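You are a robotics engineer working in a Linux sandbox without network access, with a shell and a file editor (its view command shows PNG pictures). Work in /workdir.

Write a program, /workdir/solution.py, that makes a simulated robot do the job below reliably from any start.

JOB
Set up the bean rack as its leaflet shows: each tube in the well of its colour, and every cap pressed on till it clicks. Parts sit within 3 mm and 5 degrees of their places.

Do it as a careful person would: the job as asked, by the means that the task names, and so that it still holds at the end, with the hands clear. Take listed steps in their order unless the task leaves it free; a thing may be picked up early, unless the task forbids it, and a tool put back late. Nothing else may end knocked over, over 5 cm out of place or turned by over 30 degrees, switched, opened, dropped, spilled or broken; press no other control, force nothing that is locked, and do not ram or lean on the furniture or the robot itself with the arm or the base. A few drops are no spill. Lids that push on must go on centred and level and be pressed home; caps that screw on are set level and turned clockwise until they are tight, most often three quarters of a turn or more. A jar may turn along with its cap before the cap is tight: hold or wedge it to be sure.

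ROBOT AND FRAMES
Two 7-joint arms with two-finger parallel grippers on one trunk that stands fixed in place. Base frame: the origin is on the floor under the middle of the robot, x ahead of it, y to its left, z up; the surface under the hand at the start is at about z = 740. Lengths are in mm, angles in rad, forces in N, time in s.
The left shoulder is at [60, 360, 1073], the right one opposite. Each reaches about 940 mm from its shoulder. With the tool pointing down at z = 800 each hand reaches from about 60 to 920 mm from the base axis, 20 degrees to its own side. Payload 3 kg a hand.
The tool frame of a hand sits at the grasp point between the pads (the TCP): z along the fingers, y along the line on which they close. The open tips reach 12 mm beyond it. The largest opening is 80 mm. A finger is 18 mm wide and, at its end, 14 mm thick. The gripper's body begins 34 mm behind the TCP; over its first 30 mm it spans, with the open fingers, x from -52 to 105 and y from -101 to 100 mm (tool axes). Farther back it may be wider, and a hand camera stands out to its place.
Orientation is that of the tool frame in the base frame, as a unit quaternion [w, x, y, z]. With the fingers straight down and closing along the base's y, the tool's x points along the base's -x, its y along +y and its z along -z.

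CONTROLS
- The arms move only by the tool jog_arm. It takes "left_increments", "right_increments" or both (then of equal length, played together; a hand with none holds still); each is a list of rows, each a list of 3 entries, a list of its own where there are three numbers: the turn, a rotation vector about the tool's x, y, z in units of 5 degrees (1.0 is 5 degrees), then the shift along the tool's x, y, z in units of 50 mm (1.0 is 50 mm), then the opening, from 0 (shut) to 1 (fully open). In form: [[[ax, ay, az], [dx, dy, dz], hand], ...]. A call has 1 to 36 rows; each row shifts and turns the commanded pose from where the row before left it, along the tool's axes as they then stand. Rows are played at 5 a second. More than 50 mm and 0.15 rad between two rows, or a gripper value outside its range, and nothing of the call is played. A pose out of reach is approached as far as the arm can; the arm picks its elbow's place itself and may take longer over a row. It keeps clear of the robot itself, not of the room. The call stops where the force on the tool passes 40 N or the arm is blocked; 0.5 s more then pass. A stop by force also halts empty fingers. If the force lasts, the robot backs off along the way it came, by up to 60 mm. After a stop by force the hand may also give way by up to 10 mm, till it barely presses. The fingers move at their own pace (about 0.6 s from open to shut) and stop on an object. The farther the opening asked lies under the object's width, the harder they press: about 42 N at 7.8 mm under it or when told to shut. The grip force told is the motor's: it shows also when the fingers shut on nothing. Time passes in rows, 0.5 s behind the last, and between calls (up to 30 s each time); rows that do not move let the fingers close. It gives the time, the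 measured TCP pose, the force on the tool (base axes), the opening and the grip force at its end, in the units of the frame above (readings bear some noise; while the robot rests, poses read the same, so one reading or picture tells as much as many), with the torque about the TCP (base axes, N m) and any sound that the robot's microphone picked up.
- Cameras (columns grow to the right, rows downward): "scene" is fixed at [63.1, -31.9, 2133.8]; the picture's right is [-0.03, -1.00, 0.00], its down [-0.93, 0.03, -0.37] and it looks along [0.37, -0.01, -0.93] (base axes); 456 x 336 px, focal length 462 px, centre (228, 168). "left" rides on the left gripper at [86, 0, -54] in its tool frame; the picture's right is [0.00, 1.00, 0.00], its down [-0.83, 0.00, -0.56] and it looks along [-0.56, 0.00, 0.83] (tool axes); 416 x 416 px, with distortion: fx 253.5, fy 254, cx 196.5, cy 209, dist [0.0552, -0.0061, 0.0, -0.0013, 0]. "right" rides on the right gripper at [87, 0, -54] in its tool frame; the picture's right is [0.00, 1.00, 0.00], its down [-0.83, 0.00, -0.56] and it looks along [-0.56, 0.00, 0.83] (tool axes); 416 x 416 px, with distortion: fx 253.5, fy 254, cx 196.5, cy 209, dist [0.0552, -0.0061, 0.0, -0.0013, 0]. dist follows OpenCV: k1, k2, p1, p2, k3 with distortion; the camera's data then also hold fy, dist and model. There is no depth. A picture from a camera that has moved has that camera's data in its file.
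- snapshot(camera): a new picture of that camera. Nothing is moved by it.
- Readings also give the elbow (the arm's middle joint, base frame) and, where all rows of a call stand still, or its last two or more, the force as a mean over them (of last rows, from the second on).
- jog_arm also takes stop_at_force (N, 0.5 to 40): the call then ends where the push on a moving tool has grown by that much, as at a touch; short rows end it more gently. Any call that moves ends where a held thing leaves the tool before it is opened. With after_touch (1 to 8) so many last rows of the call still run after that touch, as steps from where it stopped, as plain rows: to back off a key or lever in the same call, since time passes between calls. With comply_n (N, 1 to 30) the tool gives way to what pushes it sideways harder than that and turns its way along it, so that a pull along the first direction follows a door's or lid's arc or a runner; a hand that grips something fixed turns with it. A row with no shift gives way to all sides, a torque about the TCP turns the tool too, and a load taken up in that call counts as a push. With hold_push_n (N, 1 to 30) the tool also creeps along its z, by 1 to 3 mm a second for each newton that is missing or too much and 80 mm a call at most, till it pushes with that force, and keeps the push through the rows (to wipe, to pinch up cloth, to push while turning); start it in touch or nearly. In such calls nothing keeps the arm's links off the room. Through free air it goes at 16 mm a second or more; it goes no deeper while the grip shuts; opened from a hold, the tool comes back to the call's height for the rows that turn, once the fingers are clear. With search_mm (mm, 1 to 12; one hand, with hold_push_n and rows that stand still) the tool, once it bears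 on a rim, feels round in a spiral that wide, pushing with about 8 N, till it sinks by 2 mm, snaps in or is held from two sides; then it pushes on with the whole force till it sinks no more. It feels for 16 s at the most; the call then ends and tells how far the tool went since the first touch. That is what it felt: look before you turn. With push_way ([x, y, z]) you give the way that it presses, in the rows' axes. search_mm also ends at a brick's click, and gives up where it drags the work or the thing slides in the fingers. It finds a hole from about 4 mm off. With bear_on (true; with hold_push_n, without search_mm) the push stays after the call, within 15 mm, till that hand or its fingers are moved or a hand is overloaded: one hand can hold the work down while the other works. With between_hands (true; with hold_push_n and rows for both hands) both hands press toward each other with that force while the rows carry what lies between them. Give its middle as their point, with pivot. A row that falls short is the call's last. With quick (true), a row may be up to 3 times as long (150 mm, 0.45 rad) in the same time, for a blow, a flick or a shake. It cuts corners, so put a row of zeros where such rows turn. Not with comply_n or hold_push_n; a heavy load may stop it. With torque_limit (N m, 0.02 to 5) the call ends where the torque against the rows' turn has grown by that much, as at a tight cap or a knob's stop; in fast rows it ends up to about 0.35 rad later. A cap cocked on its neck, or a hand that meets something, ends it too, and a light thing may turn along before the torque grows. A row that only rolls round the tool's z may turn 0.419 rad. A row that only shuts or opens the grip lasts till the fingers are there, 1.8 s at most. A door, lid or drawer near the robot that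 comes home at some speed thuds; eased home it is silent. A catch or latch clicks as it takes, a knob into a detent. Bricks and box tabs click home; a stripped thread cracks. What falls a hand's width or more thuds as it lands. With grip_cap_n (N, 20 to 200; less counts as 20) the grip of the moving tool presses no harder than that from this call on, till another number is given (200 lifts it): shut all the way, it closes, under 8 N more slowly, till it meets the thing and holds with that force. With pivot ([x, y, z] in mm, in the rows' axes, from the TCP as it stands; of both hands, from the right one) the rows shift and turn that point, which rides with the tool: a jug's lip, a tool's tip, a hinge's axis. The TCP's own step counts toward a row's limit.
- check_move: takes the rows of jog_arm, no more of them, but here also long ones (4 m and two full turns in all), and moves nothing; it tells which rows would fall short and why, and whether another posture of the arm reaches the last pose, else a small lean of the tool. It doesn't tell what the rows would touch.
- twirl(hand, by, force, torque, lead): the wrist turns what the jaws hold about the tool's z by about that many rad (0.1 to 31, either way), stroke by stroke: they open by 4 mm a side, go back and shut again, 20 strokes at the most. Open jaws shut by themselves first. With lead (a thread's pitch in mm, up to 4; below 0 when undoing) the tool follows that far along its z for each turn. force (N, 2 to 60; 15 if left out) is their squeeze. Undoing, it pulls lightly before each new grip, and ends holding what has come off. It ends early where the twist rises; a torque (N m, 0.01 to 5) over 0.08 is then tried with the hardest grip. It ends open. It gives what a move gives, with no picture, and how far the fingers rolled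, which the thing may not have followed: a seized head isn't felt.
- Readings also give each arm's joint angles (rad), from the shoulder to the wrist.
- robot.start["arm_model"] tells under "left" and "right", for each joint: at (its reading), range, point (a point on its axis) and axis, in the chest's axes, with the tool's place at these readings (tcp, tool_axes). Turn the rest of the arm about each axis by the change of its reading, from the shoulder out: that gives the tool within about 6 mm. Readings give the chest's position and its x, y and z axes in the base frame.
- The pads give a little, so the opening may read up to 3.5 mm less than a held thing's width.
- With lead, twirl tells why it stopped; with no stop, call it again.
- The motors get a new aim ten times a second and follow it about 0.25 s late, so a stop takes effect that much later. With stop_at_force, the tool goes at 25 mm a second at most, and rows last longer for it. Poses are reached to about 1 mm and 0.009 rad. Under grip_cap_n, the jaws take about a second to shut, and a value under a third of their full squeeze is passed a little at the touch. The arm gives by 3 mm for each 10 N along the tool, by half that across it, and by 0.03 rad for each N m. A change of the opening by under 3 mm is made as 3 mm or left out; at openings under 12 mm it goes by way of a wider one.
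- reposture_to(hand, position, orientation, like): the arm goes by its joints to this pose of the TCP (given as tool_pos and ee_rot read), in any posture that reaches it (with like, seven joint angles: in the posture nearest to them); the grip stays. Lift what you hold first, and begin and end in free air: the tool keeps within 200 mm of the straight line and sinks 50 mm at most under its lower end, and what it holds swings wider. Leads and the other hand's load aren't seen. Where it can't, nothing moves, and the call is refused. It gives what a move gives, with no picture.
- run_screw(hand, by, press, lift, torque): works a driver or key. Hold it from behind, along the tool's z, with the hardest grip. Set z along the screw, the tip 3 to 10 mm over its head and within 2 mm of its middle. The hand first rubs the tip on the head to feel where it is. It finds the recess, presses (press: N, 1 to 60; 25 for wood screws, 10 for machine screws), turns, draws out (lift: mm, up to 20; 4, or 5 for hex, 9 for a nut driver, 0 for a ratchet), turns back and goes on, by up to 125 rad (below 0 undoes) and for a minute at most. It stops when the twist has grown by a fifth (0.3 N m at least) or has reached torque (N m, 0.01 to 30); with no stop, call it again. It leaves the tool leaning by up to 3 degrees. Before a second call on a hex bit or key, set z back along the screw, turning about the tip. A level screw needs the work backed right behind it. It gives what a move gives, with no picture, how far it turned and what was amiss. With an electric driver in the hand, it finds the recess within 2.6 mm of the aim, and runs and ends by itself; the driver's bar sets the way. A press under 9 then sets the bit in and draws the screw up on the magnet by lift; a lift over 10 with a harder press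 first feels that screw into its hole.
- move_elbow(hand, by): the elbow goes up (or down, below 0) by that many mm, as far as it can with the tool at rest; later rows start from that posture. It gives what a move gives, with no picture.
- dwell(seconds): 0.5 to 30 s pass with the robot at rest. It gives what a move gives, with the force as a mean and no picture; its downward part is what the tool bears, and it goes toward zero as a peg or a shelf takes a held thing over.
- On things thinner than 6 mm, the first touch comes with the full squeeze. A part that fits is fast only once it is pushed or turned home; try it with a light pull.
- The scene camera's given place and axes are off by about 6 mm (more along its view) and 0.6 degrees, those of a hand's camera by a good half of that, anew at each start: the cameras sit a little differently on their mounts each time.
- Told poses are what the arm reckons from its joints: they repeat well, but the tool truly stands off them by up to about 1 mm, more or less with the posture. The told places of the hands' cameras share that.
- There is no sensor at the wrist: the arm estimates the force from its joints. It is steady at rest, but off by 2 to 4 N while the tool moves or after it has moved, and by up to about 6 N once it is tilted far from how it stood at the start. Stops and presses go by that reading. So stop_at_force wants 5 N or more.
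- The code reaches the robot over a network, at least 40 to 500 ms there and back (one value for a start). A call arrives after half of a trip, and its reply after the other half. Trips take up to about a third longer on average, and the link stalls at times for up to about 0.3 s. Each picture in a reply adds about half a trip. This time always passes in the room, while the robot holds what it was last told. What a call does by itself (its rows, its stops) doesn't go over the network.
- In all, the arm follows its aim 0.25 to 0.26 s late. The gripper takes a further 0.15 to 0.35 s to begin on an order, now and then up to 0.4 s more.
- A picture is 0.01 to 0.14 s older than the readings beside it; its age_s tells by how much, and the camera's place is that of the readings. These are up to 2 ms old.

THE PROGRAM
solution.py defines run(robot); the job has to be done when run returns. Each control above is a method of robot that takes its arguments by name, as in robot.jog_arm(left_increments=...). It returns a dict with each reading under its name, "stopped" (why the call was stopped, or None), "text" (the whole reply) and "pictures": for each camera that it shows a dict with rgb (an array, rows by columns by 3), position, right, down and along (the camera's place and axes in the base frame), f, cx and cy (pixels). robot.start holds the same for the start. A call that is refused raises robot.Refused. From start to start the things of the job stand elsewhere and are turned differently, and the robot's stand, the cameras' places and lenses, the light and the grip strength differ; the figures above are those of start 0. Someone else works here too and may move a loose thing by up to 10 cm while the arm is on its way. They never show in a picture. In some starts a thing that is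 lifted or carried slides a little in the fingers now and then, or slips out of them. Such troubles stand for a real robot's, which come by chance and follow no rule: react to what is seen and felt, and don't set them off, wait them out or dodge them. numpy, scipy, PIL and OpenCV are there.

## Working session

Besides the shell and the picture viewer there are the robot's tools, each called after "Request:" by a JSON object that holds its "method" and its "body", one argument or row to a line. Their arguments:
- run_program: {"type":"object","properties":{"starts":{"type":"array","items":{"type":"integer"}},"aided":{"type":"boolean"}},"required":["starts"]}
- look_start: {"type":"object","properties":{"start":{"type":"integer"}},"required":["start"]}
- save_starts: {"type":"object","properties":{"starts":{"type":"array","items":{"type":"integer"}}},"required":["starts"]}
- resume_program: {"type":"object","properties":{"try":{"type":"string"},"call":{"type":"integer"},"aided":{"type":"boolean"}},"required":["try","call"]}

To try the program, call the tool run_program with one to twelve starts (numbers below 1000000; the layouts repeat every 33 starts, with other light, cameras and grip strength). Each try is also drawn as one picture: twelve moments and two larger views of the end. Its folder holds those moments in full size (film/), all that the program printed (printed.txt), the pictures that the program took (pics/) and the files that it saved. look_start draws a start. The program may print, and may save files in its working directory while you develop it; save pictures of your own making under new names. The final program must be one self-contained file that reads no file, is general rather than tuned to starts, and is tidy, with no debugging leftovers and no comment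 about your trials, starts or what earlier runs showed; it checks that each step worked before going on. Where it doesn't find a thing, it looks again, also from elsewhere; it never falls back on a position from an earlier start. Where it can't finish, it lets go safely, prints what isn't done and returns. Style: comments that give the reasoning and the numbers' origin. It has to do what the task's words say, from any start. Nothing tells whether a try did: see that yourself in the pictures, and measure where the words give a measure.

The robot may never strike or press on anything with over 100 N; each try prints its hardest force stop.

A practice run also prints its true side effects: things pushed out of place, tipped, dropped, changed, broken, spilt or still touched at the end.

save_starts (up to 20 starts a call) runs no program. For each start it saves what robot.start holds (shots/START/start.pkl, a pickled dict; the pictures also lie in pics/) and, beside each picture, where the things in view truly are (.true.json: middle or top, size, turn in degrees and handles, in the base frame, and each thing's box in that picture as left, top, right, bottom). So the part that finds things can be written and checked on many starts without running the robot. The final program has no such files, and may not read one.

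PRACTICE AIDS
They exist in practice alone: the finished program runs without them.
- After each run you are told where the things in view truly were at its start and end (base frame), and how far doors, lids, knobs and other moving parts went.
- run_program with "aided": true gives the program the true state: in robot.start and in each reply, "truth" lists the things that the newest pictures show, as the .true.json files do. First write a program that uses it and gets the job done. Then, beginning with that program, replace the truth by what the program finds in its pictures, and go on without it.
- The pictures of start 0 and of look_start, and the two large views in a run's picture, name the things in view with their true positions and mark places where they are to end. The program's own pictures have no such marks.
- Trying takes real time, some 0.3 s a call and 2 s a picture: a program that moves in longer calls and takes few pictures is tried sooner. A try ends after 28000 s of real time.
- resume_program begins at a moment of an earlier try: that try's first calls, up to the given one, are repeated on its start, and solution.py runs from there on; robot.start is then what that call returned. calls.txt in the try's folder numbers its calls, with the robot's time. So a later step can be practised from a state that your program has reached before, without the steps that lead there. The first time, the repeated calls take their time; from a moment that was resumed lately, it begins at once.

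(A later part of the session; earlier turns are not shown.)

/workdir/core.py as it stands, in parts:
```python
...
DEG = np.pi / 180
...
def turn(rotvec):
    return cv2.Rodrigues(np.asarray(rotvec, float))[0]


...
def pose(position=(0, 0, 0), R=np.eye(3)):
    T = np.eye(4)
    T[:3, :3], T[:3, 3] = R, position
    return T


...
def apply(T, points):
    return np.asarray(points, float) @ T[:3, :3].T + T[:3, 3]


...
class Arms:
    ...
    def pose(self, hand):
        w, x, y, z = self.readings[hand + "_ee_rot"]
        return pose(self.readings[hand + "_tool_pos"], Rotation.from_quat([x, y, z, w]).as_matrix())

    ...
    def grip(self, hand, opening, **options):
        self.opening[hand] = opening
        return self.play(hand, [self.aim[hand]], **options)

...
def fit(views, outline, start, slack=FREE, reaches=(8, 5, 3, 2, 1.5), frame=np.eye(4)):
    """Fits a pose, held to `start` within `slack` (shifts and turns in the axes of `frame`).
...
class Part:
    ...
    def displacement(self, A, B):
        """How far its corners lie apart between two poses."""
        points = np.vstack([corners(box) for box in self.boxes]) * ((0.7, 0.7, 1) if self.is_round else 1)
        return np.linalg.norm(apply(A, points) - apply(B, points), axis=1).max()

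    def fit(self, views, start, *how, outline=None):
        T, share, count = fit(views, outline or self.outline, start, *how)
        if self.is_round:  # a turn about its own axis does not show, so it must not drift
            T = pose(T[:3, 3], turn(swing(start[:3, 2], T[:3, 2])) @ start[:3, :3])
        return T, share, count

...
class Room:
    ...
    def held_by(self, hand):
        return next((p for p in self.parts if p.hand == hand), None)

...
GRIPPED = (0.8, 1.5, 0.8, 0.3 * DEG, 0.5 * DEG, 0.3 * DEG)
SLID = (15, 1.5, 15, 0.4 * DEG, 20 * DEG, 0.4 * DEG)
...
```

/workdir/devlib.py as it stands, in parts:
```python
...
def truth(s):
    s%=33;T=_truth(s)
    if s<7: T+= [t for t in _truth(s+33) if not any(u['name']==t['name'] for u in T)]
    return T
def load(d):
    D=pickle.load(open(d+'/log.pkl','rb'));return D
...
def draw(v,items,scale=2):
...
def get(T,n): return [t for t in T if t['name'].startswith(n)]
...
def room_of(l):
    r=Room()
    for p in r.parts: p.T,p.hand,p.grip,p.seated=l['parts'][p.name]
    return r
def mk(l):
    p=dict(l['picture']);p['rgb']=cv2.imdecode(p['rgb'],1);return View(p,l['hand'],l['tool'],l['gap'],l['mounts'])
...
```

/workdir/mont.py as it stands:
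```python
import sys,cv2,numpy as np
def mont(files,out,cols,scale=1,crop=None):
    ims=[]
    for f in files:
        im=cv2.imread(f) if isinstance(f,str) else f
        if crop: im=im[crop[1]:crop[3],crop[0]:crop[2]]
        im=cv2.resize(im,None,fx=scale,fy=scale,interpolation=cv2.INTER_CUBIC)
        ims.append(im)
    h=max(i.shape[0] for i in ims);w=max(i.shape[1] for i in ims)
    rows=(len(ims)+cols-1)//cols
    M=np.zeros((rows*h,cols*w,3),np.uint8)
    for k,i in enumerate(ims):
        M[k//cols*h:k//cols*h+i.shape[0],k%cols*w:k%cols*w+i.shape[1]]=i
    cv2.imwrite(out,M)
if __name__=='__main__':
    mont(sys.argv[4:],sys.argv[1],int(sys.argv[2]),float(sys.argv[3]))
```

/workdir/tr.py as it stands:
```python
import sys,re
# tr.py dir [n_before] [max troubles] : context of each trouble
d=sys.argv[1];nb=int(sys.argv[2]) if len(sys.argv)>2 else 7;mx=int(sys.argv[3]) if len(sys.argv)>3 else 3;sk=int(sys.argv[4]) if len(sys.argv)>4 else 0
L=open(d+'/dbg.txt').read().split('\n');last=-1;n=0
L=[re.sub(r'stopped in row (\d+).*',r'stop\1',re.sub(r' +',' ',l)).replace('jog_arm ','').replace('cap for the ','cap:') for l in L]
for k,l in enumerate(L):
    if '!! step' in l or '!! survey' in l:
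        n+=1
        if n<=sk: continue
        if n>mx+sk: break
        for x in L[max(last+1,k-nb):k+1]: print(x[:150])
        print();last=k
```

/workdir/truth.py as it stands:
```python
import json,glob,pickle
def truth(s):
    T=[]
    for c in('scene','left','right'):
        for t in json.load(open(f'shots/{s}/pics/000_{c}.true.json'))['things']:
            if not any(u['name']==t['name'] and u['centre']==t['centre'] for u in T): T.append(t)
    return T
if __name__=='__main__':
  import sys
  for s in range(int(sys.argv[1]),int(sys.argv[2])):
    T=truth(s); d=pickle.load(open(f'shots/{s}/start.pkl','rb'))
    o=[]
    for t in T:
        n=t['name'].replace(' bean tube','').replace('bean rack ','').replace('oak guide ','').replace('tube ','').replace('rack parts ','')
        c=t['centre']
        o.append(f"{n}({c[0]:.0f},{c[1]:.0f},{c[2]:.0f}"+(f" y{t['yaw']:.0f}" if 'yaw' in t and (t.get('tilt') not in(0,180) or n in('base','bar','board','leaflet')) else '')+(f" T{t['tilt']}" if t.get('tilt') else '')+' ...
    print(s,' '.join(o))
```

View /workdir/m.png

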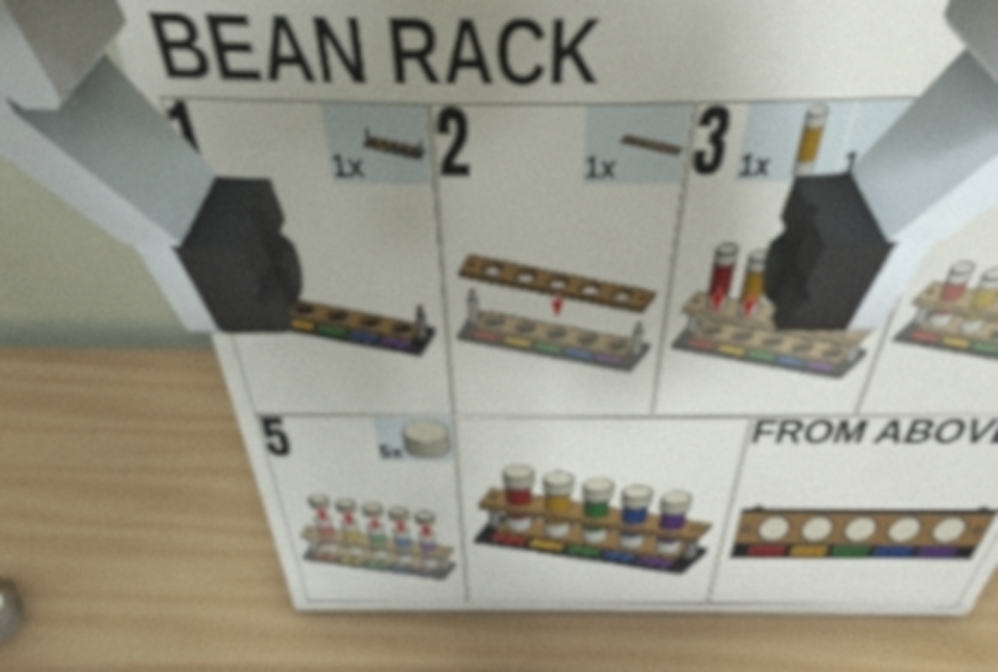

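```bash
cd /workdir && cat sim.py; python3 - <<'E'
from devlib import *
for s in range(33):
    T=truth(s);b=get(T,'bean rack base');l=get(T,'bean rack leaflet');bo=get(T,'rack parts board')
    print(s,b and (b[0]['centre'],b[0]['yaw']),l and l[0]['centre'][:2],bo and bo[0]['centre'][:2])
E
```

```text
# offline: run the job's logic on true layouts, with kinematics only
from devlib import *
from multiprocessing import Pool
import traceback,io,contextlib
def true_room(room,s):
    T=truth(s);tt=get(T,'rack parts')[0]
    room.board=pose((*tt['centre'][:2],BOARD),turn(Z*tt['yaw']*DEG))
    tl=get(T,'bean rack leaf')
    room.leaflet=pose((*tl[0]['centre'][:2],TABLE),turn(Z*tl[0]['yaw']*DEG))@pose((0,-96,0)) if tl else room.board@pose((280,160,-16))
    room.wood=np.ones(GRID.shape[:2],np.float32)
    t=get(T,'bean rack base')[0];R=turn(Z*t['yaw']*DEG)
    if t['tilt']: R=turn(Y*t['tilt']*DEG)@R
    room.base.T=pose(t['centre'],R)@pose((0,6,-13.5))
    t=get(T,'oak')[0];room.bar.T=pose(t['centre'],turn(Z*t['yaw']*DEG))@pose(Z*5)
    for u in room.tubes:
        t=get(T,u.colour+' bean')[0];u.T=pose(t['centre'],axes(heading((t['yaw']-90+180*(s>=33))*DEG),Z) if t['tilt']>45 else np.eye(3))
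    for u,t in zip(room.caps,get(T,'tube cap')):
        R=np.eye(3)
        if t['tilt']>150: R=turn(np.pi*X)
        elif t['tilt']>10:
            l=apply(inverse(room.board),t['centre']);k=(np.abs(l[:2])-BOARD_HALF).argmax();o=room.board[:3,k]*np.sign(l[k])
            R=axes(Z+np.tan(t['tilt']*DEG)*o,o)
        u.T=pose(t['centre'],R)
class Fake:
    class Refused(Exception): pass
    def __init__(s,start): s.start=start
def desc(tool):
    l,y=lean_and_yaw(tool);return f"y{y/DEG:.0f}l{lean_of(tool)/DEG:.0f}"
class SimArms(Arms):
    def pose(s,h): return s.aim[h] if hasattr(s,'aim') else Arms.pose(s,h)
    def play(s,h,path,**o):
        C=s.chain[h];q=s.joints(h);tr=C.follow(q,path)
        if tr is None:
            s.out.append('<short>');C2=Chain.__new__(Chain);C2.__dict__=dict(C.__dict__);C2.range=C.range+[-.09,.09];tr=C2.follow(q,path)
            if tr is None: return 'fell short'
        s.readings[h+'_joint angles']=tr[-1];s.aim[h]=path[-1]
        if h=='left': s.ymax=max(s.ymax,max(C.forward(x)[1][3,1] for x in tr))
    def reposture(s,h,goal,q):
        s.out.append('R' if distance(goal,s.aim[h])<5 else 'NOPARK');s.aim[h]=goal;s.readings[h+'_joint angles']=q
class SimJob(Job):
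    def __init__(s,n):
        Job.__init__(s,Fake(pickle.load(open(f'shots/{n%33}/start.pkl','rb'))));s.arms=SimArms(s.robot);s.planner.arms=s.arms;s.out=s.arms.out=[];s.arms.ymax=0;true_room(s.room,n)
        for h in HANDS: s.park(h)
    def look(s,h): return None
    def check_hold(s,h): pass
    def survey(s):
        s.n=getattr(s,'n',0)+1
        if s.n>2: raise KeyboardInterrupt
    def check_seats(s): pass
    def look_again(s,p,v): pass
    def see_grip(s,p,v): pass
    def see_seat(s,p,v): pass
    def hide_around(s,v,*a,**k): pass
    def see_offer(s,p,t): p.T=s.arms.pose(p.hand)@p.grip;return True
    def see_on_rack(s,p,v): p.T,p.seated=s.room.seat_of(p),True
    def press(s,h): s.arms.clicked=True
    def close_on(s,p,h,tool):
        if s.arms.line(h,tool,15): raise Trouble('short')
        s.out.append((f"[{desc(s.arms.aim[p.hand])}]" if p.hand else p.name[:3]+':')+h[0].upper()+desc(tool));return inverse(tool)@p.T
    def release(s,p,o):
        s.out.append('>'+desc(s.arms.aim[p.hand]));return Job.release(s,p,o)
    def leave(s,p):
        s.out.append('LEAVE');Job.leave(s,p);s.out.append(f"@{p.T[0,3]:.0f},{p.T[1,3]:.0f}")
    def make_room(s,p): s.out.append('ROOM('+p.name[:3]+')');Job.make_room(s,p)
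def one(n,setup=None):
    t0=time.time();f=io.StringIO();J=SimJob(n)
    if setup: setup(J)
    def h(*a): J.out.append('TIMEOUT');raise KeyboardInterrupt
    import signal;signal.signal(signal.SIGALRM,h);signal.alarm(130)
    try:
        with contextlib.redirect_stdout(f): J.do();J.finish()
    except KeyboardInterrupt: f.write('ABORT')
    except Exception: J.out.append('EXC '+traceback.format_exc()[-500:])
    o=' '.join(J.out);txt=f.getvalue().replace('The rack is set up, and all five caps have clicked.\n','').replace('Looking again, as','')
    txt='|'.join(dict.fromkeys(txt.split('\n')))
    flag='!!' if txt or 'EXC' in o else '!' if any(k in o for k in('LEAVE','ROOM','NOPARK','short')) else ''
    return flag,f"{n}{flag} {time.time()-t0:.0f}s e{J.arms.ymax-J.room.board[1,3]:.0f} {o[:700]} {txt}"
if __name__=='__main__':
    cv2.setNumThreads(1);a=sys.argv[1]
    S=range(33) if a=='all' else [33+s for s in range(33) if any('bean tube' in t['name'] and t['tilt']>45 for t in truth(s))] if a=='rev' else [int(x) for x in a.split(',')]
    for f,r in Pool(2).imap_unordered(one,S,1):
        if f or len(sys.argv)>2: print(r,flush=True)
0 ([699.0, 17.0, 788.0], -91.0) [916.0, -322.0] [640.0, 18.0]
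1 ([699.0, 9.0, 788.0], 115.0) [914.0, -242.0] [640.0, 0.0]
2 ([752.0, 4.0, 787.0], 177.0) [892.0, -293.0] [640.0, 0.0]
3 ([778.0, 148.0, 788.0], -81.0) [] [690.0, 100.0]
4 ([749.0, -7.0, 788.0], -90.0) [944.0, -299.0] [690.0, -8.0]
5 ([784.0, 27.0, 785.0], 0.0) [] [642.0, -50.0]
6 ([699.0, -50.0, 788.0], -90.0) [899.0, -245.0] [640.0, -50.0]
7 ([699.0, 50.0, 788.0], -90.0) [888.0, -206.0] [640.0, 50.0]
8 ([775.0, -12.0, 786.0], 9.0) [913.0, -333.0] [640.0, -63.0]
9 ([699.0, 50.0, 788.0], -90.0) [904.0, -239.0] [640.0, 50.0]
10 ([830.0, 94.0, 788.0], 100.0) [] [740.0, 100.0]
11 ([708.0, 0.0, 788.0], -94.0) [909.0, -287.0] [647.0, -16.0]
12 ([799.0, 50.0, 788.0], -90.0) [] [740.0, 50.0]
13 ([772.0, 20.0, 787.0], -6.0) [917.0, -353.0] [646.0, -48.0]
14 ([749.0, 2.0, 788.0], -89.0) [943.0, -268.0] [690.0, 1.0]
15 ([758.0, 173.0, 788.0], -89.0) [] [640.0, 100.0]
16 ([735.0, 1.0, 788.0], 93.0) [909.0, -275.0] [640.0, -50.0]
17 ([791.0, -37.0, 788.0], 98.0) [] [690.0, -50.0]
18 ([733.0, 40.0, 788.0], -88.0) [] [640.0, 50.0]
19 ([699.0, 100.0, 788.0], -90.0) [895.0, -175.0] [640.0, 100.0]
20 ([718.0, 50.0, 788.0], -86.0) [895.0, -241.0] [640.0, 0.0]
21 ([722.0, 39.0, 788.0], 96.0) [898.0, -330.0] [639.0, 22.0]
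22 ([801.0, 89.0, 788.0], -89.0) [] [742.0, 88.0]
23 ([688.0, 14.0, 788.0], -91.0) [891.0, -270.0] [629.0, 15.0]
24 ([699.0, 50.0, 788.0], -90.0) [910.0, -245.0] [640.0, 50.0]
25 ([747.0, -16.0, 788.0], -89.0) [] [688.0, -17.0]
26 ([699.0, 50.0, 788.0], -90.0) [] [640.0, 50.0]
27 ([801.0, 2.0, 788.0], -88.0) [] [742.0, 1.0]
28 ([699.0, 50.0, 788.0], -90.0) [889.0, -267.0] [640.0, 50.0]
29 ([699.0, 50.0, 788.0], -90.0) [899.0, -182.0] [640.0, 50.0]
30 ([812.0, 46.0, 787.0], 2.0) [951.0, -295.0] [703.0, -24.0]
31 ([708.0, -63.0, 788.0], -89.0) [] [649.0, -65.0]
32 ([701.0, -56.0, 788.0], -90.0) [893.0, -305.0] [642.0, -57.0]
```

```bash
cd /workdir && for n in 79 84; do python3 tr.py runs/018_start$n 11 1; done; python3 tr.py runs/018_start80 3 1; python3 tr.py runs/018_start86 7 1; python3 tr.py runs/018_start88 7 1 1;  python3 tr.py runs/018_start87 9 2 2
```

```text
 gap 29.5 grip [-0.1 0. 32.1] q [ 0.1 0.4 0.2 2.3 -0.1 0.5 -0.7]
 fit see_grip v22 d[ 0. 0.8 -0.2] r[-0.1 -0.3 0. ] sh0.89 n64
 fit see_grip v22 d[ 0.1 0.8 -0.3] r[-0.1 -0.3 0. ] sh0.89 n64
 fit see_seat v22 d[ 0.6 -0.5 0.4] r[ 0. 0. -0.1] sh0.81 n57
 #75 t204 lower red tube
 #78 left [341.3 103.2 830.7] F[-0.1 -1.2 -2.3] gap29.5 stop32
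 -> True left [ 0.5 -0. -0. ] [341.3 103.2 830.7] y-94 l1
 fit see_on_rack v23 d[-0.5 1.1 8.3] r[-0.2 0.7 -0. ] sh0.43 n63
 fit see_on_rack v23 d[-0.6 0.8 3.7] r[-0.1 1. -0. ] sh0.40 n63
 fit see_on_rack v23 d[-0.3 0. 3.5] r[-0.2 1.4 -0. ] sh0.30 n64
 fit see_on_rack v23 d[-0.3 0.1 -1.4] r[-0.2 1.5 -0. ] sh0.30 n64
 !! step Trouble('the red tube does not seem to sit right')

 fit see_seat v19 d[-0.2 -0.1 0.1] r[-0. 0. 0.1] sh0.85 n101
 #59 t154 lower guide bar
 #62 left [335.8 -0.4 809.8] F[1.8 1. 2.1] gap45.1 stop7
 #64 left [332.2 4.4 796.6] F[0.5 1.7 1. ] gap45.1 stop4
 -> True left [-3. 4.6 0.2] [332.2 4.4 796.6] y-87 l1
 fit see_on_rack v20 d[-1.5 1.6 2.3] r[-0.7 0.4 1.3] sh0.41 n128
 fit see_on_rack v20 d[-1.5 1.6 -1.7] r[-0.7 0.4 1.3] sh0.42 n128
 fit see_on_rack v20 d[-1.5 1.6 -6.7] r[-0.6 0.4 1.3] sh0.42 n128
 fit see_on_rack v20 d[ -1.4 1.8 -11.3] r[-0.5 0.3 1.3] sh0.43 n128
 fit see_on_rack v20 d[-2.8 4.7 -2.8] r[0. 0.6 1.9] sh0.77 n128
 fit see_on_rack v20 d[-2.9 5.1 -8.8] r[-3. 1.6 1.8] sh0.41 n128
 !! step Trouble('the guide bar does not seem to sit right')

 -> True left [ 0.7 -0.5 0.8] [628.2 297. 772.9] y-92 l24
 fit look_again v29 d[-1.8 0.1 0.2] r[-0. 0. -1.9] sh0.25 n48
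 !! leave Trouble('the yellow tube is not where it was')
 !! step Trouble('the yellow tube is not where it was')

 fit see_on_rack v46 d[ 0.3 1. -6.4] r[-1.3 -0.4 -0. ] sh0.98 n57
 fit see_on_rack v46 d[ 0.3 1. -11.3] r[-1.3 -0.4 -0. ] sh0.98 n57
#200 t502 step cap:yellow tube
 fit look_again v47 d[ 0.1 0.3 -0.8] r[ 0.1 -0. 0.2] sh1.00 n58
 hollow look_again -0.07
 #202 t508 close_on cap:yellow tube right [ 628.9 -178.4 769.7] y60 l0
 !! close_on Trouble('the fingers missed the cap:yellow tube')
 !! step Trouble('the fingers missed the cap:yellow tube')

 fit see_on_rack v58 d[ 0.3 0.2 -5.4] r[-1.6 -0.2 -0. ] sh0.97 n58
 fit see_on_rack v58 d[ 0.3 0.2 -10.4] r[-1.6 -0.3 -0. ] sh0.97 n58
#219 t480 step cap:yellow tube
 fit look_again v59 d[-0.3 0. -0.5] r[ 0. -0.1 -0.2] sh0.98 n58
 hollow look_again -0.08
 #221 t487 close_on cap:yellow tube right [ 834.6 -174.9 769.9] y30 l6
 !! close_on Trouble('the fingers missed the cap:yellow tube')
 !! step Trouble('the fingers missed the cap:yellow tube')

 fit see_on_rack v82 d[ -0.1 0.5 -11.7] r[-1.7 -0.1 -0. ] sh0.96 n57
#297 t650 step cap:blue tube
 fit look_again v83 d[ 0. -0.2 -0.6] r[1.8 0.1 0.2] sh0.88 n51
 hollow look_again -0.06
 #299 t656 close_on cap:blue tube right [ 730.9 -283.1 765.8] y120 l23
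 gap 35.1 grip [0.6 0. 9.7] q [-0.1 0.8 0.2 1.8 0.6 0.5 -2.5]
 fit see_grip v84 d[-0.7 -0. 1.2] r[0.2 0.9 0.1] sh0.95 n40
 fit see_grip v84 d[-1.1 -0.1 1.8] r[0.3 1.3 0.1] sh0.93 n41
 fit see_seat v84 d[ 0.2 -0.4 -0.3] r[-0.1 -0.4 -0. ] sh0.32 n50
 !! step Trouble('the seat of the cap:blue tube is not where it was')

 #374 right [334.4 71.2 847.7] F[1.4 0.1 7. ] gap35.2 
 #375 right [334.4 71.8 847.4] F[ 1.1 -1. 14.6] gap35.2 
 #376 right [334.1 71.9 846.4] F[ 0.1 -1.6 20.7] gap35.2 snap 
 #377 right [334. 71.7 846.6] F[2.1 1.4 0.7] gap35.2 
 fit see_on_rack v113 d[-0.1 0.9 2.7] r[-1.7 -0.2 -0. ] sh0.89 n57
 fit see_on_rack v113 d[-0.1 0.9 -1.3] r[-1.7 -0.2 -0. ] sh0.89 n57
 fit see_on_rack v113 d[-0.1 0.9 -6.3] r[-1.7 -0.2 -0. ] sh0.89 n57
 fit see_on_rack v113 d[ -0.1 0.9 -11.3] r[-1.7 -0.2 -0. ] sh0.91 n57
#380 t852 step cap:purple tube
 !! step Trouble('the cap:purple tube was not found')
```

```bash
cd /workdir && cat > t16.py <<'E'
from devlib import *
from mont import mont
ims=[]
for d,i,name in (('79',23,'red tube'),('80',29,'yellow tube'),('87',84,'blue tube')):
    L=load('runs/018_start'+d)['log'];l=L[i];r=room_of(l);u=[c for c in r.parts if c.name==name][0];v=mk(l)
    print(get(l['truth'],name.split()[0]+' bean'),u.T[:3,3],u.T[:3,2])
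    ims+=[draw(v,[(u.outline,u.T)],1.2)]
mont(ims,'m.png',3,1)
for d,i in(('86',47),('88',59)):
    L=load('runs/018_start'+d)['log']
    print([t['centre'] for t in get(L[i]['truth'],'tube cap')]);print(sorted({tuple(t['centre']) for l in L[i+1:i+14] for t in get(l['truth'],'tube cap')}))
E
OMP_NUM_THREADS=1 python3 t16.py; grep -n "bas\*" runs/018_start87/dbg.txt | sed 's/  */ /g' | cut -c130-400; grep -B4 "held thing left" runs/018_start87/dbg.txt | tail -5| cut -c1-150
```

```text
[{'name': 'red bean tube', 'centre': [341.0, 105.0, 800.0], 'size': [30.0, 30.0, 95.0], 'yaw': 162.0, 'tilt': 0, 'foot_top_z': [752.0, 847.0]}] [342.1 103.4 798.8] [-0. -0.  1.]
[{'name': 'yellow bean tube', 'centre': [626.0, 313.0, 766.0], 'size': [30.0, 30.0, 95.0], 'yaw': -6.0, 'tilt': 104, 'foot_top_z': [737.0, 794.0]}] [628.4 299.9 770.4] [-0. -1. -0.]
[{'name': 'blue bean tube', 'centre': [334.0, 70.0, 800.0], 'size': [30.0, 30.0, 95.0], 'yaw': 137.0, 'tilt': 0, 'foot_top_z': [752.0, 847.0]}] [333.1  69.8 798.3] [ 0. -0.  1.]
[[336.0, 100.0, 842.0], [629.0, -179.0, 765.0], [578.0, -348.0, 750.0], [621.0, -43.0, 765.0], [458.0, -269.0, 749.0]]
[(336.0, 100.0, 842.0), (458.0, -269.0, 749.0), (578.0, -348.0, 750.0), (621.0, -43.0, 765.0), (702.0, -202.0, 765.0)]
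[[713.0, -105.0, 765.0], [450.0, 235.0, 842.0], [835.0, -175.0, 765.0], [631.0, -115.0, 765.0], [720.0, 117.0, 765.0]]
[(450.0, 235.0, 842.0), (631.0, -115.0, 765.0), (713.0, -105.0, 765.0), (720.0, 117.0, 765.0), (836.0, -124.0, 765.0)]
.0 pur[760 275 803]z1.0 cap[ 625 -111 765]z1.0 cap[ 609 -217 765]z1.0 cap[ 732 -279 757]z0.8 cap[ 535 -202 765]z1.0 cap[496 20 757]z0.8
1.0 pur[760 275 803]z1.0 cap[496 20 756]z0.8 cap[ 625 -111 765]z1.0 cap[ 609 -217 765]z1.0 cap[ 732 -279 757]z0.8 cap[ 535 -202 765]z1.0
1.0 pur*[333 119 799]z1.0 cap*[336 -81 841]z1.0 cap*[335 -31 841]z1.0 cap*[334 19 842]z1.0 cap[ 535 -202 765]z1.0 capNone
1.0 pur*[333 119 798]z1.0 cap*[336 -80 842]z1.0 cap*[335 -30 842]z1.0 cap*[335 20 841]z1.0 cap*[334 70 841]z1.0 cap[ 549 -115 765]z1.0
    fit see_grip v85 d[ 3.1 -0.1 -1.4] r[ -0.1 -19.3  -0. ] sh0.63 n35
    fit see_grip v85 d[ 5.8  1.7 -4.7] r[-0.   5.5 -0. ] sh0.24 n34
    fit see_grip v85 d[-10.3   0.1   6.1] r[  0.2 -15.3  -0. ] sh0.71 n38
  !! leave Trouble('there is no place to leave the cap for the blue tube')
    #330 jog_arm right [ 559.4 -120.2 1020.2] F[ 1.   1.2 -0.2] gap25.1 thud stopped in row 13 (right hand): the held thing left the tool; the command
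```

View /workdir/m.png

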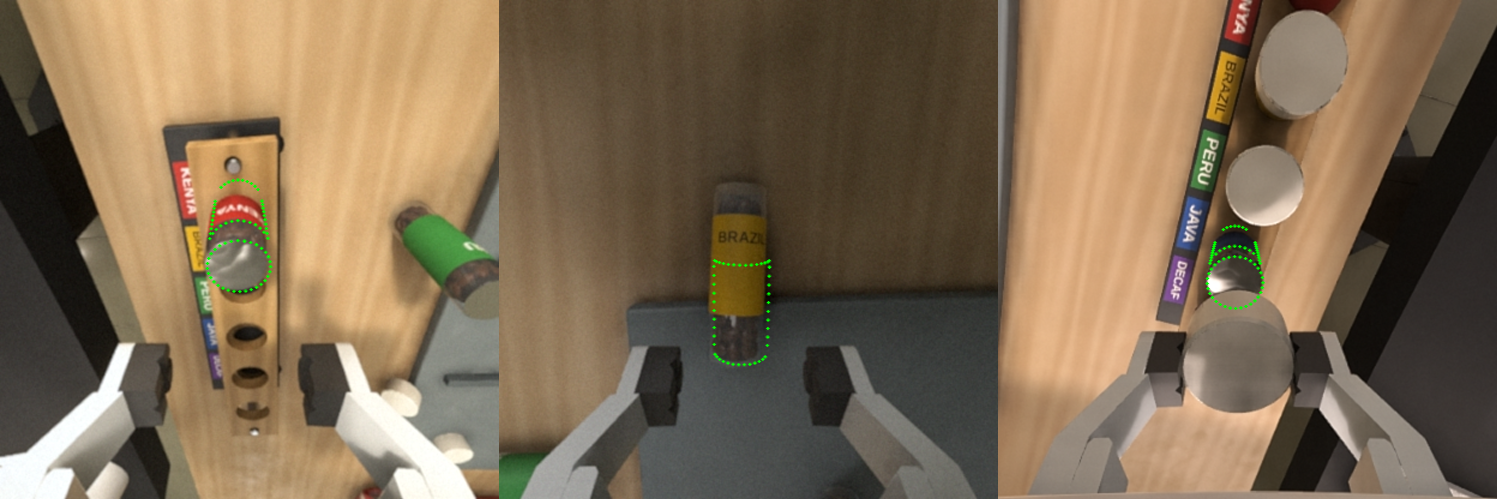

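```bash
cd /workdir && awk '/seat of the cap for the blue/{f=1} f{print; n++} n>42{exit}' runs/018_start87/dbg.txt | grep -v "fit see_grip" | cut -c1-160; awk '/seat of the cap for the blue/{f=1} f{print; n++} n>90{exit}' runs/018_start87/dbg.txt | grep "fit see_grip" | awk 'NR<4||NR%12==0' | cut -c1-100; cat > t16.py <<'E'
from devlib import *
from mont import mont
ims=[]
L=load('runs/018_start87')['log']
for i in (84,85,86):
    l=L[i];r=room_of(L[i+1]);u=r.held_by(l['hand']);v=mk(l)
    print(l['tag'],get(l['truth'],'tube cap'))
    if u: print(u.grip[:3,3],u.grip[:3,2],(v.tool@u.grip)[:3,3])
    ims+=[draw(v,[(u.outline,v.tool@u.grip)] if u else [],1.2)]
mont(ims,'m.png',3,1)
E
OMP_NUM_THREADS=1 python3 t16.py | cut -c1-600
```

```text
  !! step Trouble('the seat of the cap for the blue tube is not where it was')
#305 t669 survey
  #305 t669 leave cap for the blue tube
    fit see_grip v85 d[ 0.4  0.  -0.5] r[-0.1  1.9 -0. ] sh0.50 n38
    fit see_grip v85 d[ 0.4  0.1 -0.5] r[0.2 4.6 0.1] sh0.71 n38
    fit see_grip v85 d[13.8 -0.1 -8. ] r[-0.1  0.7 -0. ] sh0.69 n35
    fit see_grip v85 d[ 10.9  -0.2 -22.7] r[ -0.1 -53.9  -0.1] sh0.55 n38
    fit see_grip v85 d[ 13.4  -0.  -13.7] r[ -0.  -14.3  -0. ] sh0.60 n25
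    fit see_grip v85 d[ 5.5  0.1 -6.4] r[ 0.2 -5.3  0. ] sh0.71 n38
    fit see_grip v85 d[-3.6 -0.6  4.3] r[-0.  -3.7 -0. ] sh0.33 n43
    fit see_grip v85 d[ 25.6  -0.1 -17.4] r[-0.2 -5.8 -0.1] sh0.50 n30
    fit see_grip v85 d[-2.   0.1  3.4] r[ -0.1 -11.7   0. ] sh0.34 n58
line_up [{'name': 'tube cap', 'centre': [334.0, 19.0, 842.0], 'size': [36.0, 36.0, 18.0], 'yaw': 27.0, 'tilt': 0, 'foot_top_z': [833.0, 851.0]}, {'name': 'tube cap', 'centre': [334.0, 70.0, 904.0], 'size': [36.0, 36.0, 18.0], 'yaw': -167.0, 'tilt': 1, 'foot_top_z': [894.0, 913.0]}, {'name': 'tube cap', 'centre': [335.0, -31.0, 842.0], 'size': [36.0, 36.0, 18.0], 'yaw': -151.0, 'tilt': 0, 'foot_top_z': [833.0, 851.0]}, {'name': 'tube cap', 'centre': [335.0, -81.0, 842.0], 'size': [36.0, 36.0, 18.0], 'yaw': -36.0, 'tilt': 0, 'foot_top_z': [833.0, 851.0]}, {'name': 'tube cap', 'centre': [534.0, -
[-0.1 -0.  11. ] [ 0.3  0.  -1. ] [333.8  70.1 901.3]
line_up [{'name': 'tube cap', 'centre': [334.0, 19.0, 842.0], 'size': [36.0, 36.0, 18.0], 'yaw': 27.0, 'tilt': 0, 'foot_top_z': [833.0, 851.0]}, {'name': 'tube cap', 'centre': [640.0, -77.0, 827.0], 'size': [36.0, 36.0, 18.0], 'yaw': -167.0, 'tilt': 1, 'foot_top_z': [817.0, 836.0]}, {'name': 'tube cap', 'centre': [335.0, -31.0, 842.0], 'size': [36.0, 36.0, 18.0], 'yaw': -151.0, 'tilt': 0, 'foot_top_z': [833.0, 851.0]}, {'name': 'tube cap', 'centre': [335.0, -81.0, 842.0], 'size': [36.0, 36.0, 18.0], 'yaw': -36.0, 'tilt': 0, 'foot_top_z': [833.0, 851.0]}, {'name': 'tube cap', 'centre': [534.0, 
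[-1.1 -0.1 15.7] [ 0.7  0.  -0.8] [641.  -77.7 819.3]
tour [{'name': 'tube cap', 'centre': [334.0, 19.0, 842.0], 'size': [36.0, 36.0, 18.0], 'yaw': 27.0, 'tilt': 0, 'foot_top_z': [833.0, 851.0]}, {'name': 'tube cap', 'centre': [605.0, -331.0, 1162.0], 'size': [36.0, 36.0, 18.0], 'yaw': 147.0, 'tilt': 16, 'foot_top_z': [1148.0, 1175.0]}, {'name': 'tube cap', 'centre': [335.0, -31.0, 842.0], 'size': [36.0, 36.0, 18.0], 'yaw': -151.0, 'tilt': 0, 'foot_top_z': [833.0, 851.0]}, {'name': 'tube cap', 'centre': [335.0, -81.0, 842.0], 'size': [36.0, 36.0, 18.0], 'yaw': -36.0, 'tilt': 0, 'foot_top_z': [833.0, 851.0]}, {'name': 'tube cap', 'centre': [534.0,
```

View /workdir/m.png

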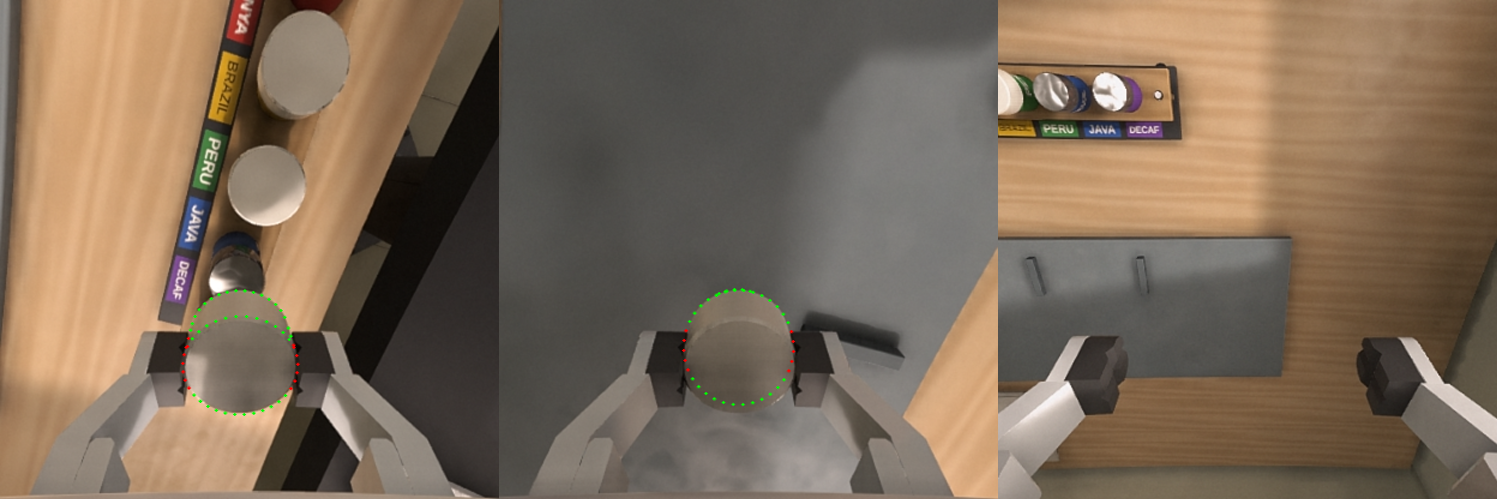

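```bash
cd /workdir && cat > t19.py <<'E'
from devlib import *
from multiprocessing import Pool
def one(d):
    cv2.setNumThreads(1);out=[]
    L=load(d)['log']
    for i,l in enumerate(L):
        if l['tag'] not in('line_up','hand_over') or not l['truth']: continue
        r=room_of(l);u=r.held_by(l['hand'])
        if not u: continue
        v=mk(l);P=v.tool@u.grip
        nm='tube cap' if u in r.caps else u.colour+' bean' if u in r.tubes else 'oak' if u is r.bar else None
        if nm is None: continue
        ts=get(l['truth'],nm)
        if not ts: continue
        off=Z*(-5 if u is r.bar else 0)
        t=min(ts,key=lambda t:np.linalg.norm(t['centre']-P[:3,3]))
        def err(T): return np.linalg.norm(apply(T,off)-t['centre']),abs(np.degrees(np.arccos(np.clip(T[2,2],-1,1)))-t['tilt'])
        first=u.fit([v],P,GRIPPED,(3,2,1.5),v.tool);res=[first]
        if first[1]<.85 or max(err(first[0]))>3:
            for angle,along,across in itertools.product((0,-10,10,-20,20),(0,6,12,18,-6),(0,-7,7)):
                res.append(u.fit([v],v.tool@pose((across,0,along),turn(Y*angle*DEG))@u.grip,SLID,(5,3,2,1.5),v.tool))
        out.append((d[-2:],i,u.name,err(P),[(x[1],x[2],*err(x[0]),u.displacement(P,x[0])) for x in res]))
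    return out
if __name__=='__main__':
    R=sum(Pool(2).map(one,sorted(glob.glob('runs/01[78]_*')),1),[]);pickle.dump(R,open('data/grips.pkl','wb'))
E
OMP_NUM_THREADS=1 timeout 550 python3 t19.py; python3 - <<'E'
import pickle,numpy as np
R=pickle.load(open('/workdir/data/grips.pkl','rb'));print(len(R))
m=lambda x:(x[0]-.3)*x[1]
for d,i,n,e,res in R:
    f=res[0];b=max(res,key=m)
    if (m(b)>1.12*m(f)+3 and b[4]>2.5) or f[2]>4 or 4<f[3]<150:
        print(d,i,n[:12],'prior err %.0f/%.0f'%e,'first sh%.2f n%d err%.0f/%.0f'%f[:4],'| best sh%.2f n%d err%.0f/%.0f moved%.0f'%b,'ACC' if m(b)>1.12*m(f)+3 else '')
E
```

```text
311
66 40 yellow tube prior err 9/1 first sh0.39 n64 err10/0 | best sh0.92 n63 err2/0 moved10 ACC
66 41 yellow tube prior err 6/12 first sh0.41 n68 err6/11 | best sh0.85 n60 err2/0 moved14 ACC
66 42 yellow tube prior err 6/3 first sh0.48 n60 err5/3 | best sh0.95 n62 err2/0 moved7 ACC
67 40 cap for the  prior err 2/7 first sh0.68 n38 err2/7 | best sh0.94 n36 err1/3 moved6 ACC
70 37 cap for the  prior err 3/0 first sh0.72 n36 err2/1 | best sh1.00 n35 err1/0 moved3 ACC
71 39 red tube prior err 2/0 first sh0.77 n62 err1/0 | best sh0.95 n62 err1/0 moved3 ACC
72 52 yellow tube prior err 1/4 first sh0.13 n15 err1/4 | best sh0.36 n14 err13/17 moved31 ACC
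73 41 cap for the  prior err 6/7 first sh0.50 n36 err4/7 | best sh0.91 n34 err1/3 moved10 ACC
75 18 guide bar prior err 3/8 first sh0.42 n77 err2/7 | best sh0.61 n82 err1/5 moved6 ACC
75 65 cap for the  prior err 7/11 first sh0.51 n41 err6/11 | best sh0.92 n39 err2/3 moved11 ACC
75 66 cap for the  prior err 9/15 first sh0.55 n40 err10/15 | best sh0.92 n38 err1/3 moved15 ACC
76 108 cap for the  prior err 3/16 first sh0.65 n40 err3/16 | best sh0.85 n41 err3/0 moved7 ACC
77 60 green tube prior err 8/91 first sh0.62 n13 err8/91 | best sh0.60 n15 err10/91 moved3 
77 62 green tube prior err 7/179 first sh0.77 n60 err8/179 | best sh0.76 n62 err8/179 moved1 
77 68 purple tube prior err 16/0 first sh0.29 n59 err16/1 | best sh0.89 n64 err1/0 moved16 ACC
77 69 purple tube prior err 14/0 first sh0.30 n60 err14/0 | best sh0.91 n64 err2/0 moved15 ACC
77 70 purple tube prior err 11/11 first sh0.48 n60 err11/11 | best sh0.89 n63 err1/1 moved18 ACC
77 71 purple tube prior err 6/16 first sh0.45 n65 err6/16 | best sh0.89 n64 err1/1 moved17 ACC
77 88 purple tube prior err 7/11 first sh0.44 n62 err6/10 | best sh0.89 n63 err1/0 moved16 ACC
77 89 purple tube prior err 5/6 first sh0.32 n63 err4/6 | best sh0.88 n64 err1/1 moved7 ACC
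78 39 purple tube prior err 1/1 first sh0.24 n21 err1/1 | best sh0.40 n20 err7/1 moved8 ACC
78 52 cap for the  prior err 2/1 first sh0.75 n36 err2/0 | best sh1.00 n35 err1/2 moved3 ACC
78 55 cap for the  prior err 2/1 first sh0.58 n38 err1/1 | best sh0.86 n37 err1/1 moved3 ACC
79 58 cap for the  prior err 2/1 first sh0.73 n37 err2/2 | best sh0.89 n37 err2/0 moved3 ACC
80 28 yellow tube prior err 9/0 first sh0.90 n20 err8/0 | best sh0.91 n22 err8/1 moved3 
80 47 yellow tube prior err 2/1 first sh0.63 n52 err1/0 | best sh0.88 n50 err1/0 moved3 ACC
80 71 cap for the  prior err 1/1 first sh0.56 n36 err1/1 | best sh0.81 n36 err1/2 moved3 ACC
81 22 red tube prior err 3/0 first sh0.65 n20 err2/0 | best sh0.94 n17 err8/16 moved22 ACC
81 23 red tube prior err 9/17 first sh0.33 n12 err9/17 | best sh0.50 n20 err11/1 moved32 ACC
81 24 red tube prior err 10/2 first sh0.95 n20 err10/2 | best sh1.00 n20 err1/1 moved13 
81 68 cap for the  prior err 2/5 first sh0.66 n38 err2/5 | best sh0.86 n37 err3/17 moved9 ACC
81 69 cap for the  prior err 3/10 first sh0.74 n35 err3/12 | best sh0.78 n40 err12/14 moved13 
81 81 cap for the  prior err 0/0 first sh0.65 n46 err2/0 | best sh0.78 n46 err4/0 moved3 ACC
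81 83 cap for the  prior err 4/2 first sh0.16 n37 err3/2 | best sh0.97 n39 err1/0 moved5 ACC
84 53 cap for the  prior err 3/0 first sh0.78 n37 err3/0 | best sh0.94 n36 err2/3 moved3 ACC
85 42 cap for the  prior err 2/0 first sh0.78 n36 err1/1 | best sh0.97 n36 err1/0 moved3 ACC
85 53 cap for the  prior err 1/1 first sh0.76 n38 err2/0 | best sh1.00 n38 err2/1 moved3 ACC
86 71 cap for the  prior err 1/0 first sh0.38 n45 err1/0 | best sh0.44 n54 err14/0 moved15 ACC
86 72 cap for the  prior err 14/2 first sh0.37 n54 err14/2 | best sh0.65 n43 err2/0 moved15 ACC
86 78 cap for the  prior err 1/1 first sh0.38 n45 err2/0 | best sh0.50 n46 err5/0 moved4 ACC
86 80 cap for the  prior err 4/1 first sh0.19 n36 err3/0 | best sh0.97 n38 err1/1 moved5 ACC
87 44 yellow tube prior err 2/1 first sh0.62 n58 err2/1 | best sh0.91 n58 err2/0 moved3 ACC
87 75 cap for the  prior err 3/1 first sh0.72 n36 err2/0 | best sh0.97 n36 err0/1 moved3 ACC
87 81 cap for the  prior err 1/0 first sh0.44 n36 err1/1 | best sh1.00 n37 err2/2 moved3 ACC
87 85 cap for the  prior err 3/1 first sh0.50 n38 err3/1 | best sh0.73 n41 err8/23 moved13 ACC
88 37 red tube prior err 7/0 first sh0.15 n13 err7/0 | best sh0.86 n21 err1/0 moved7 ACC
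```

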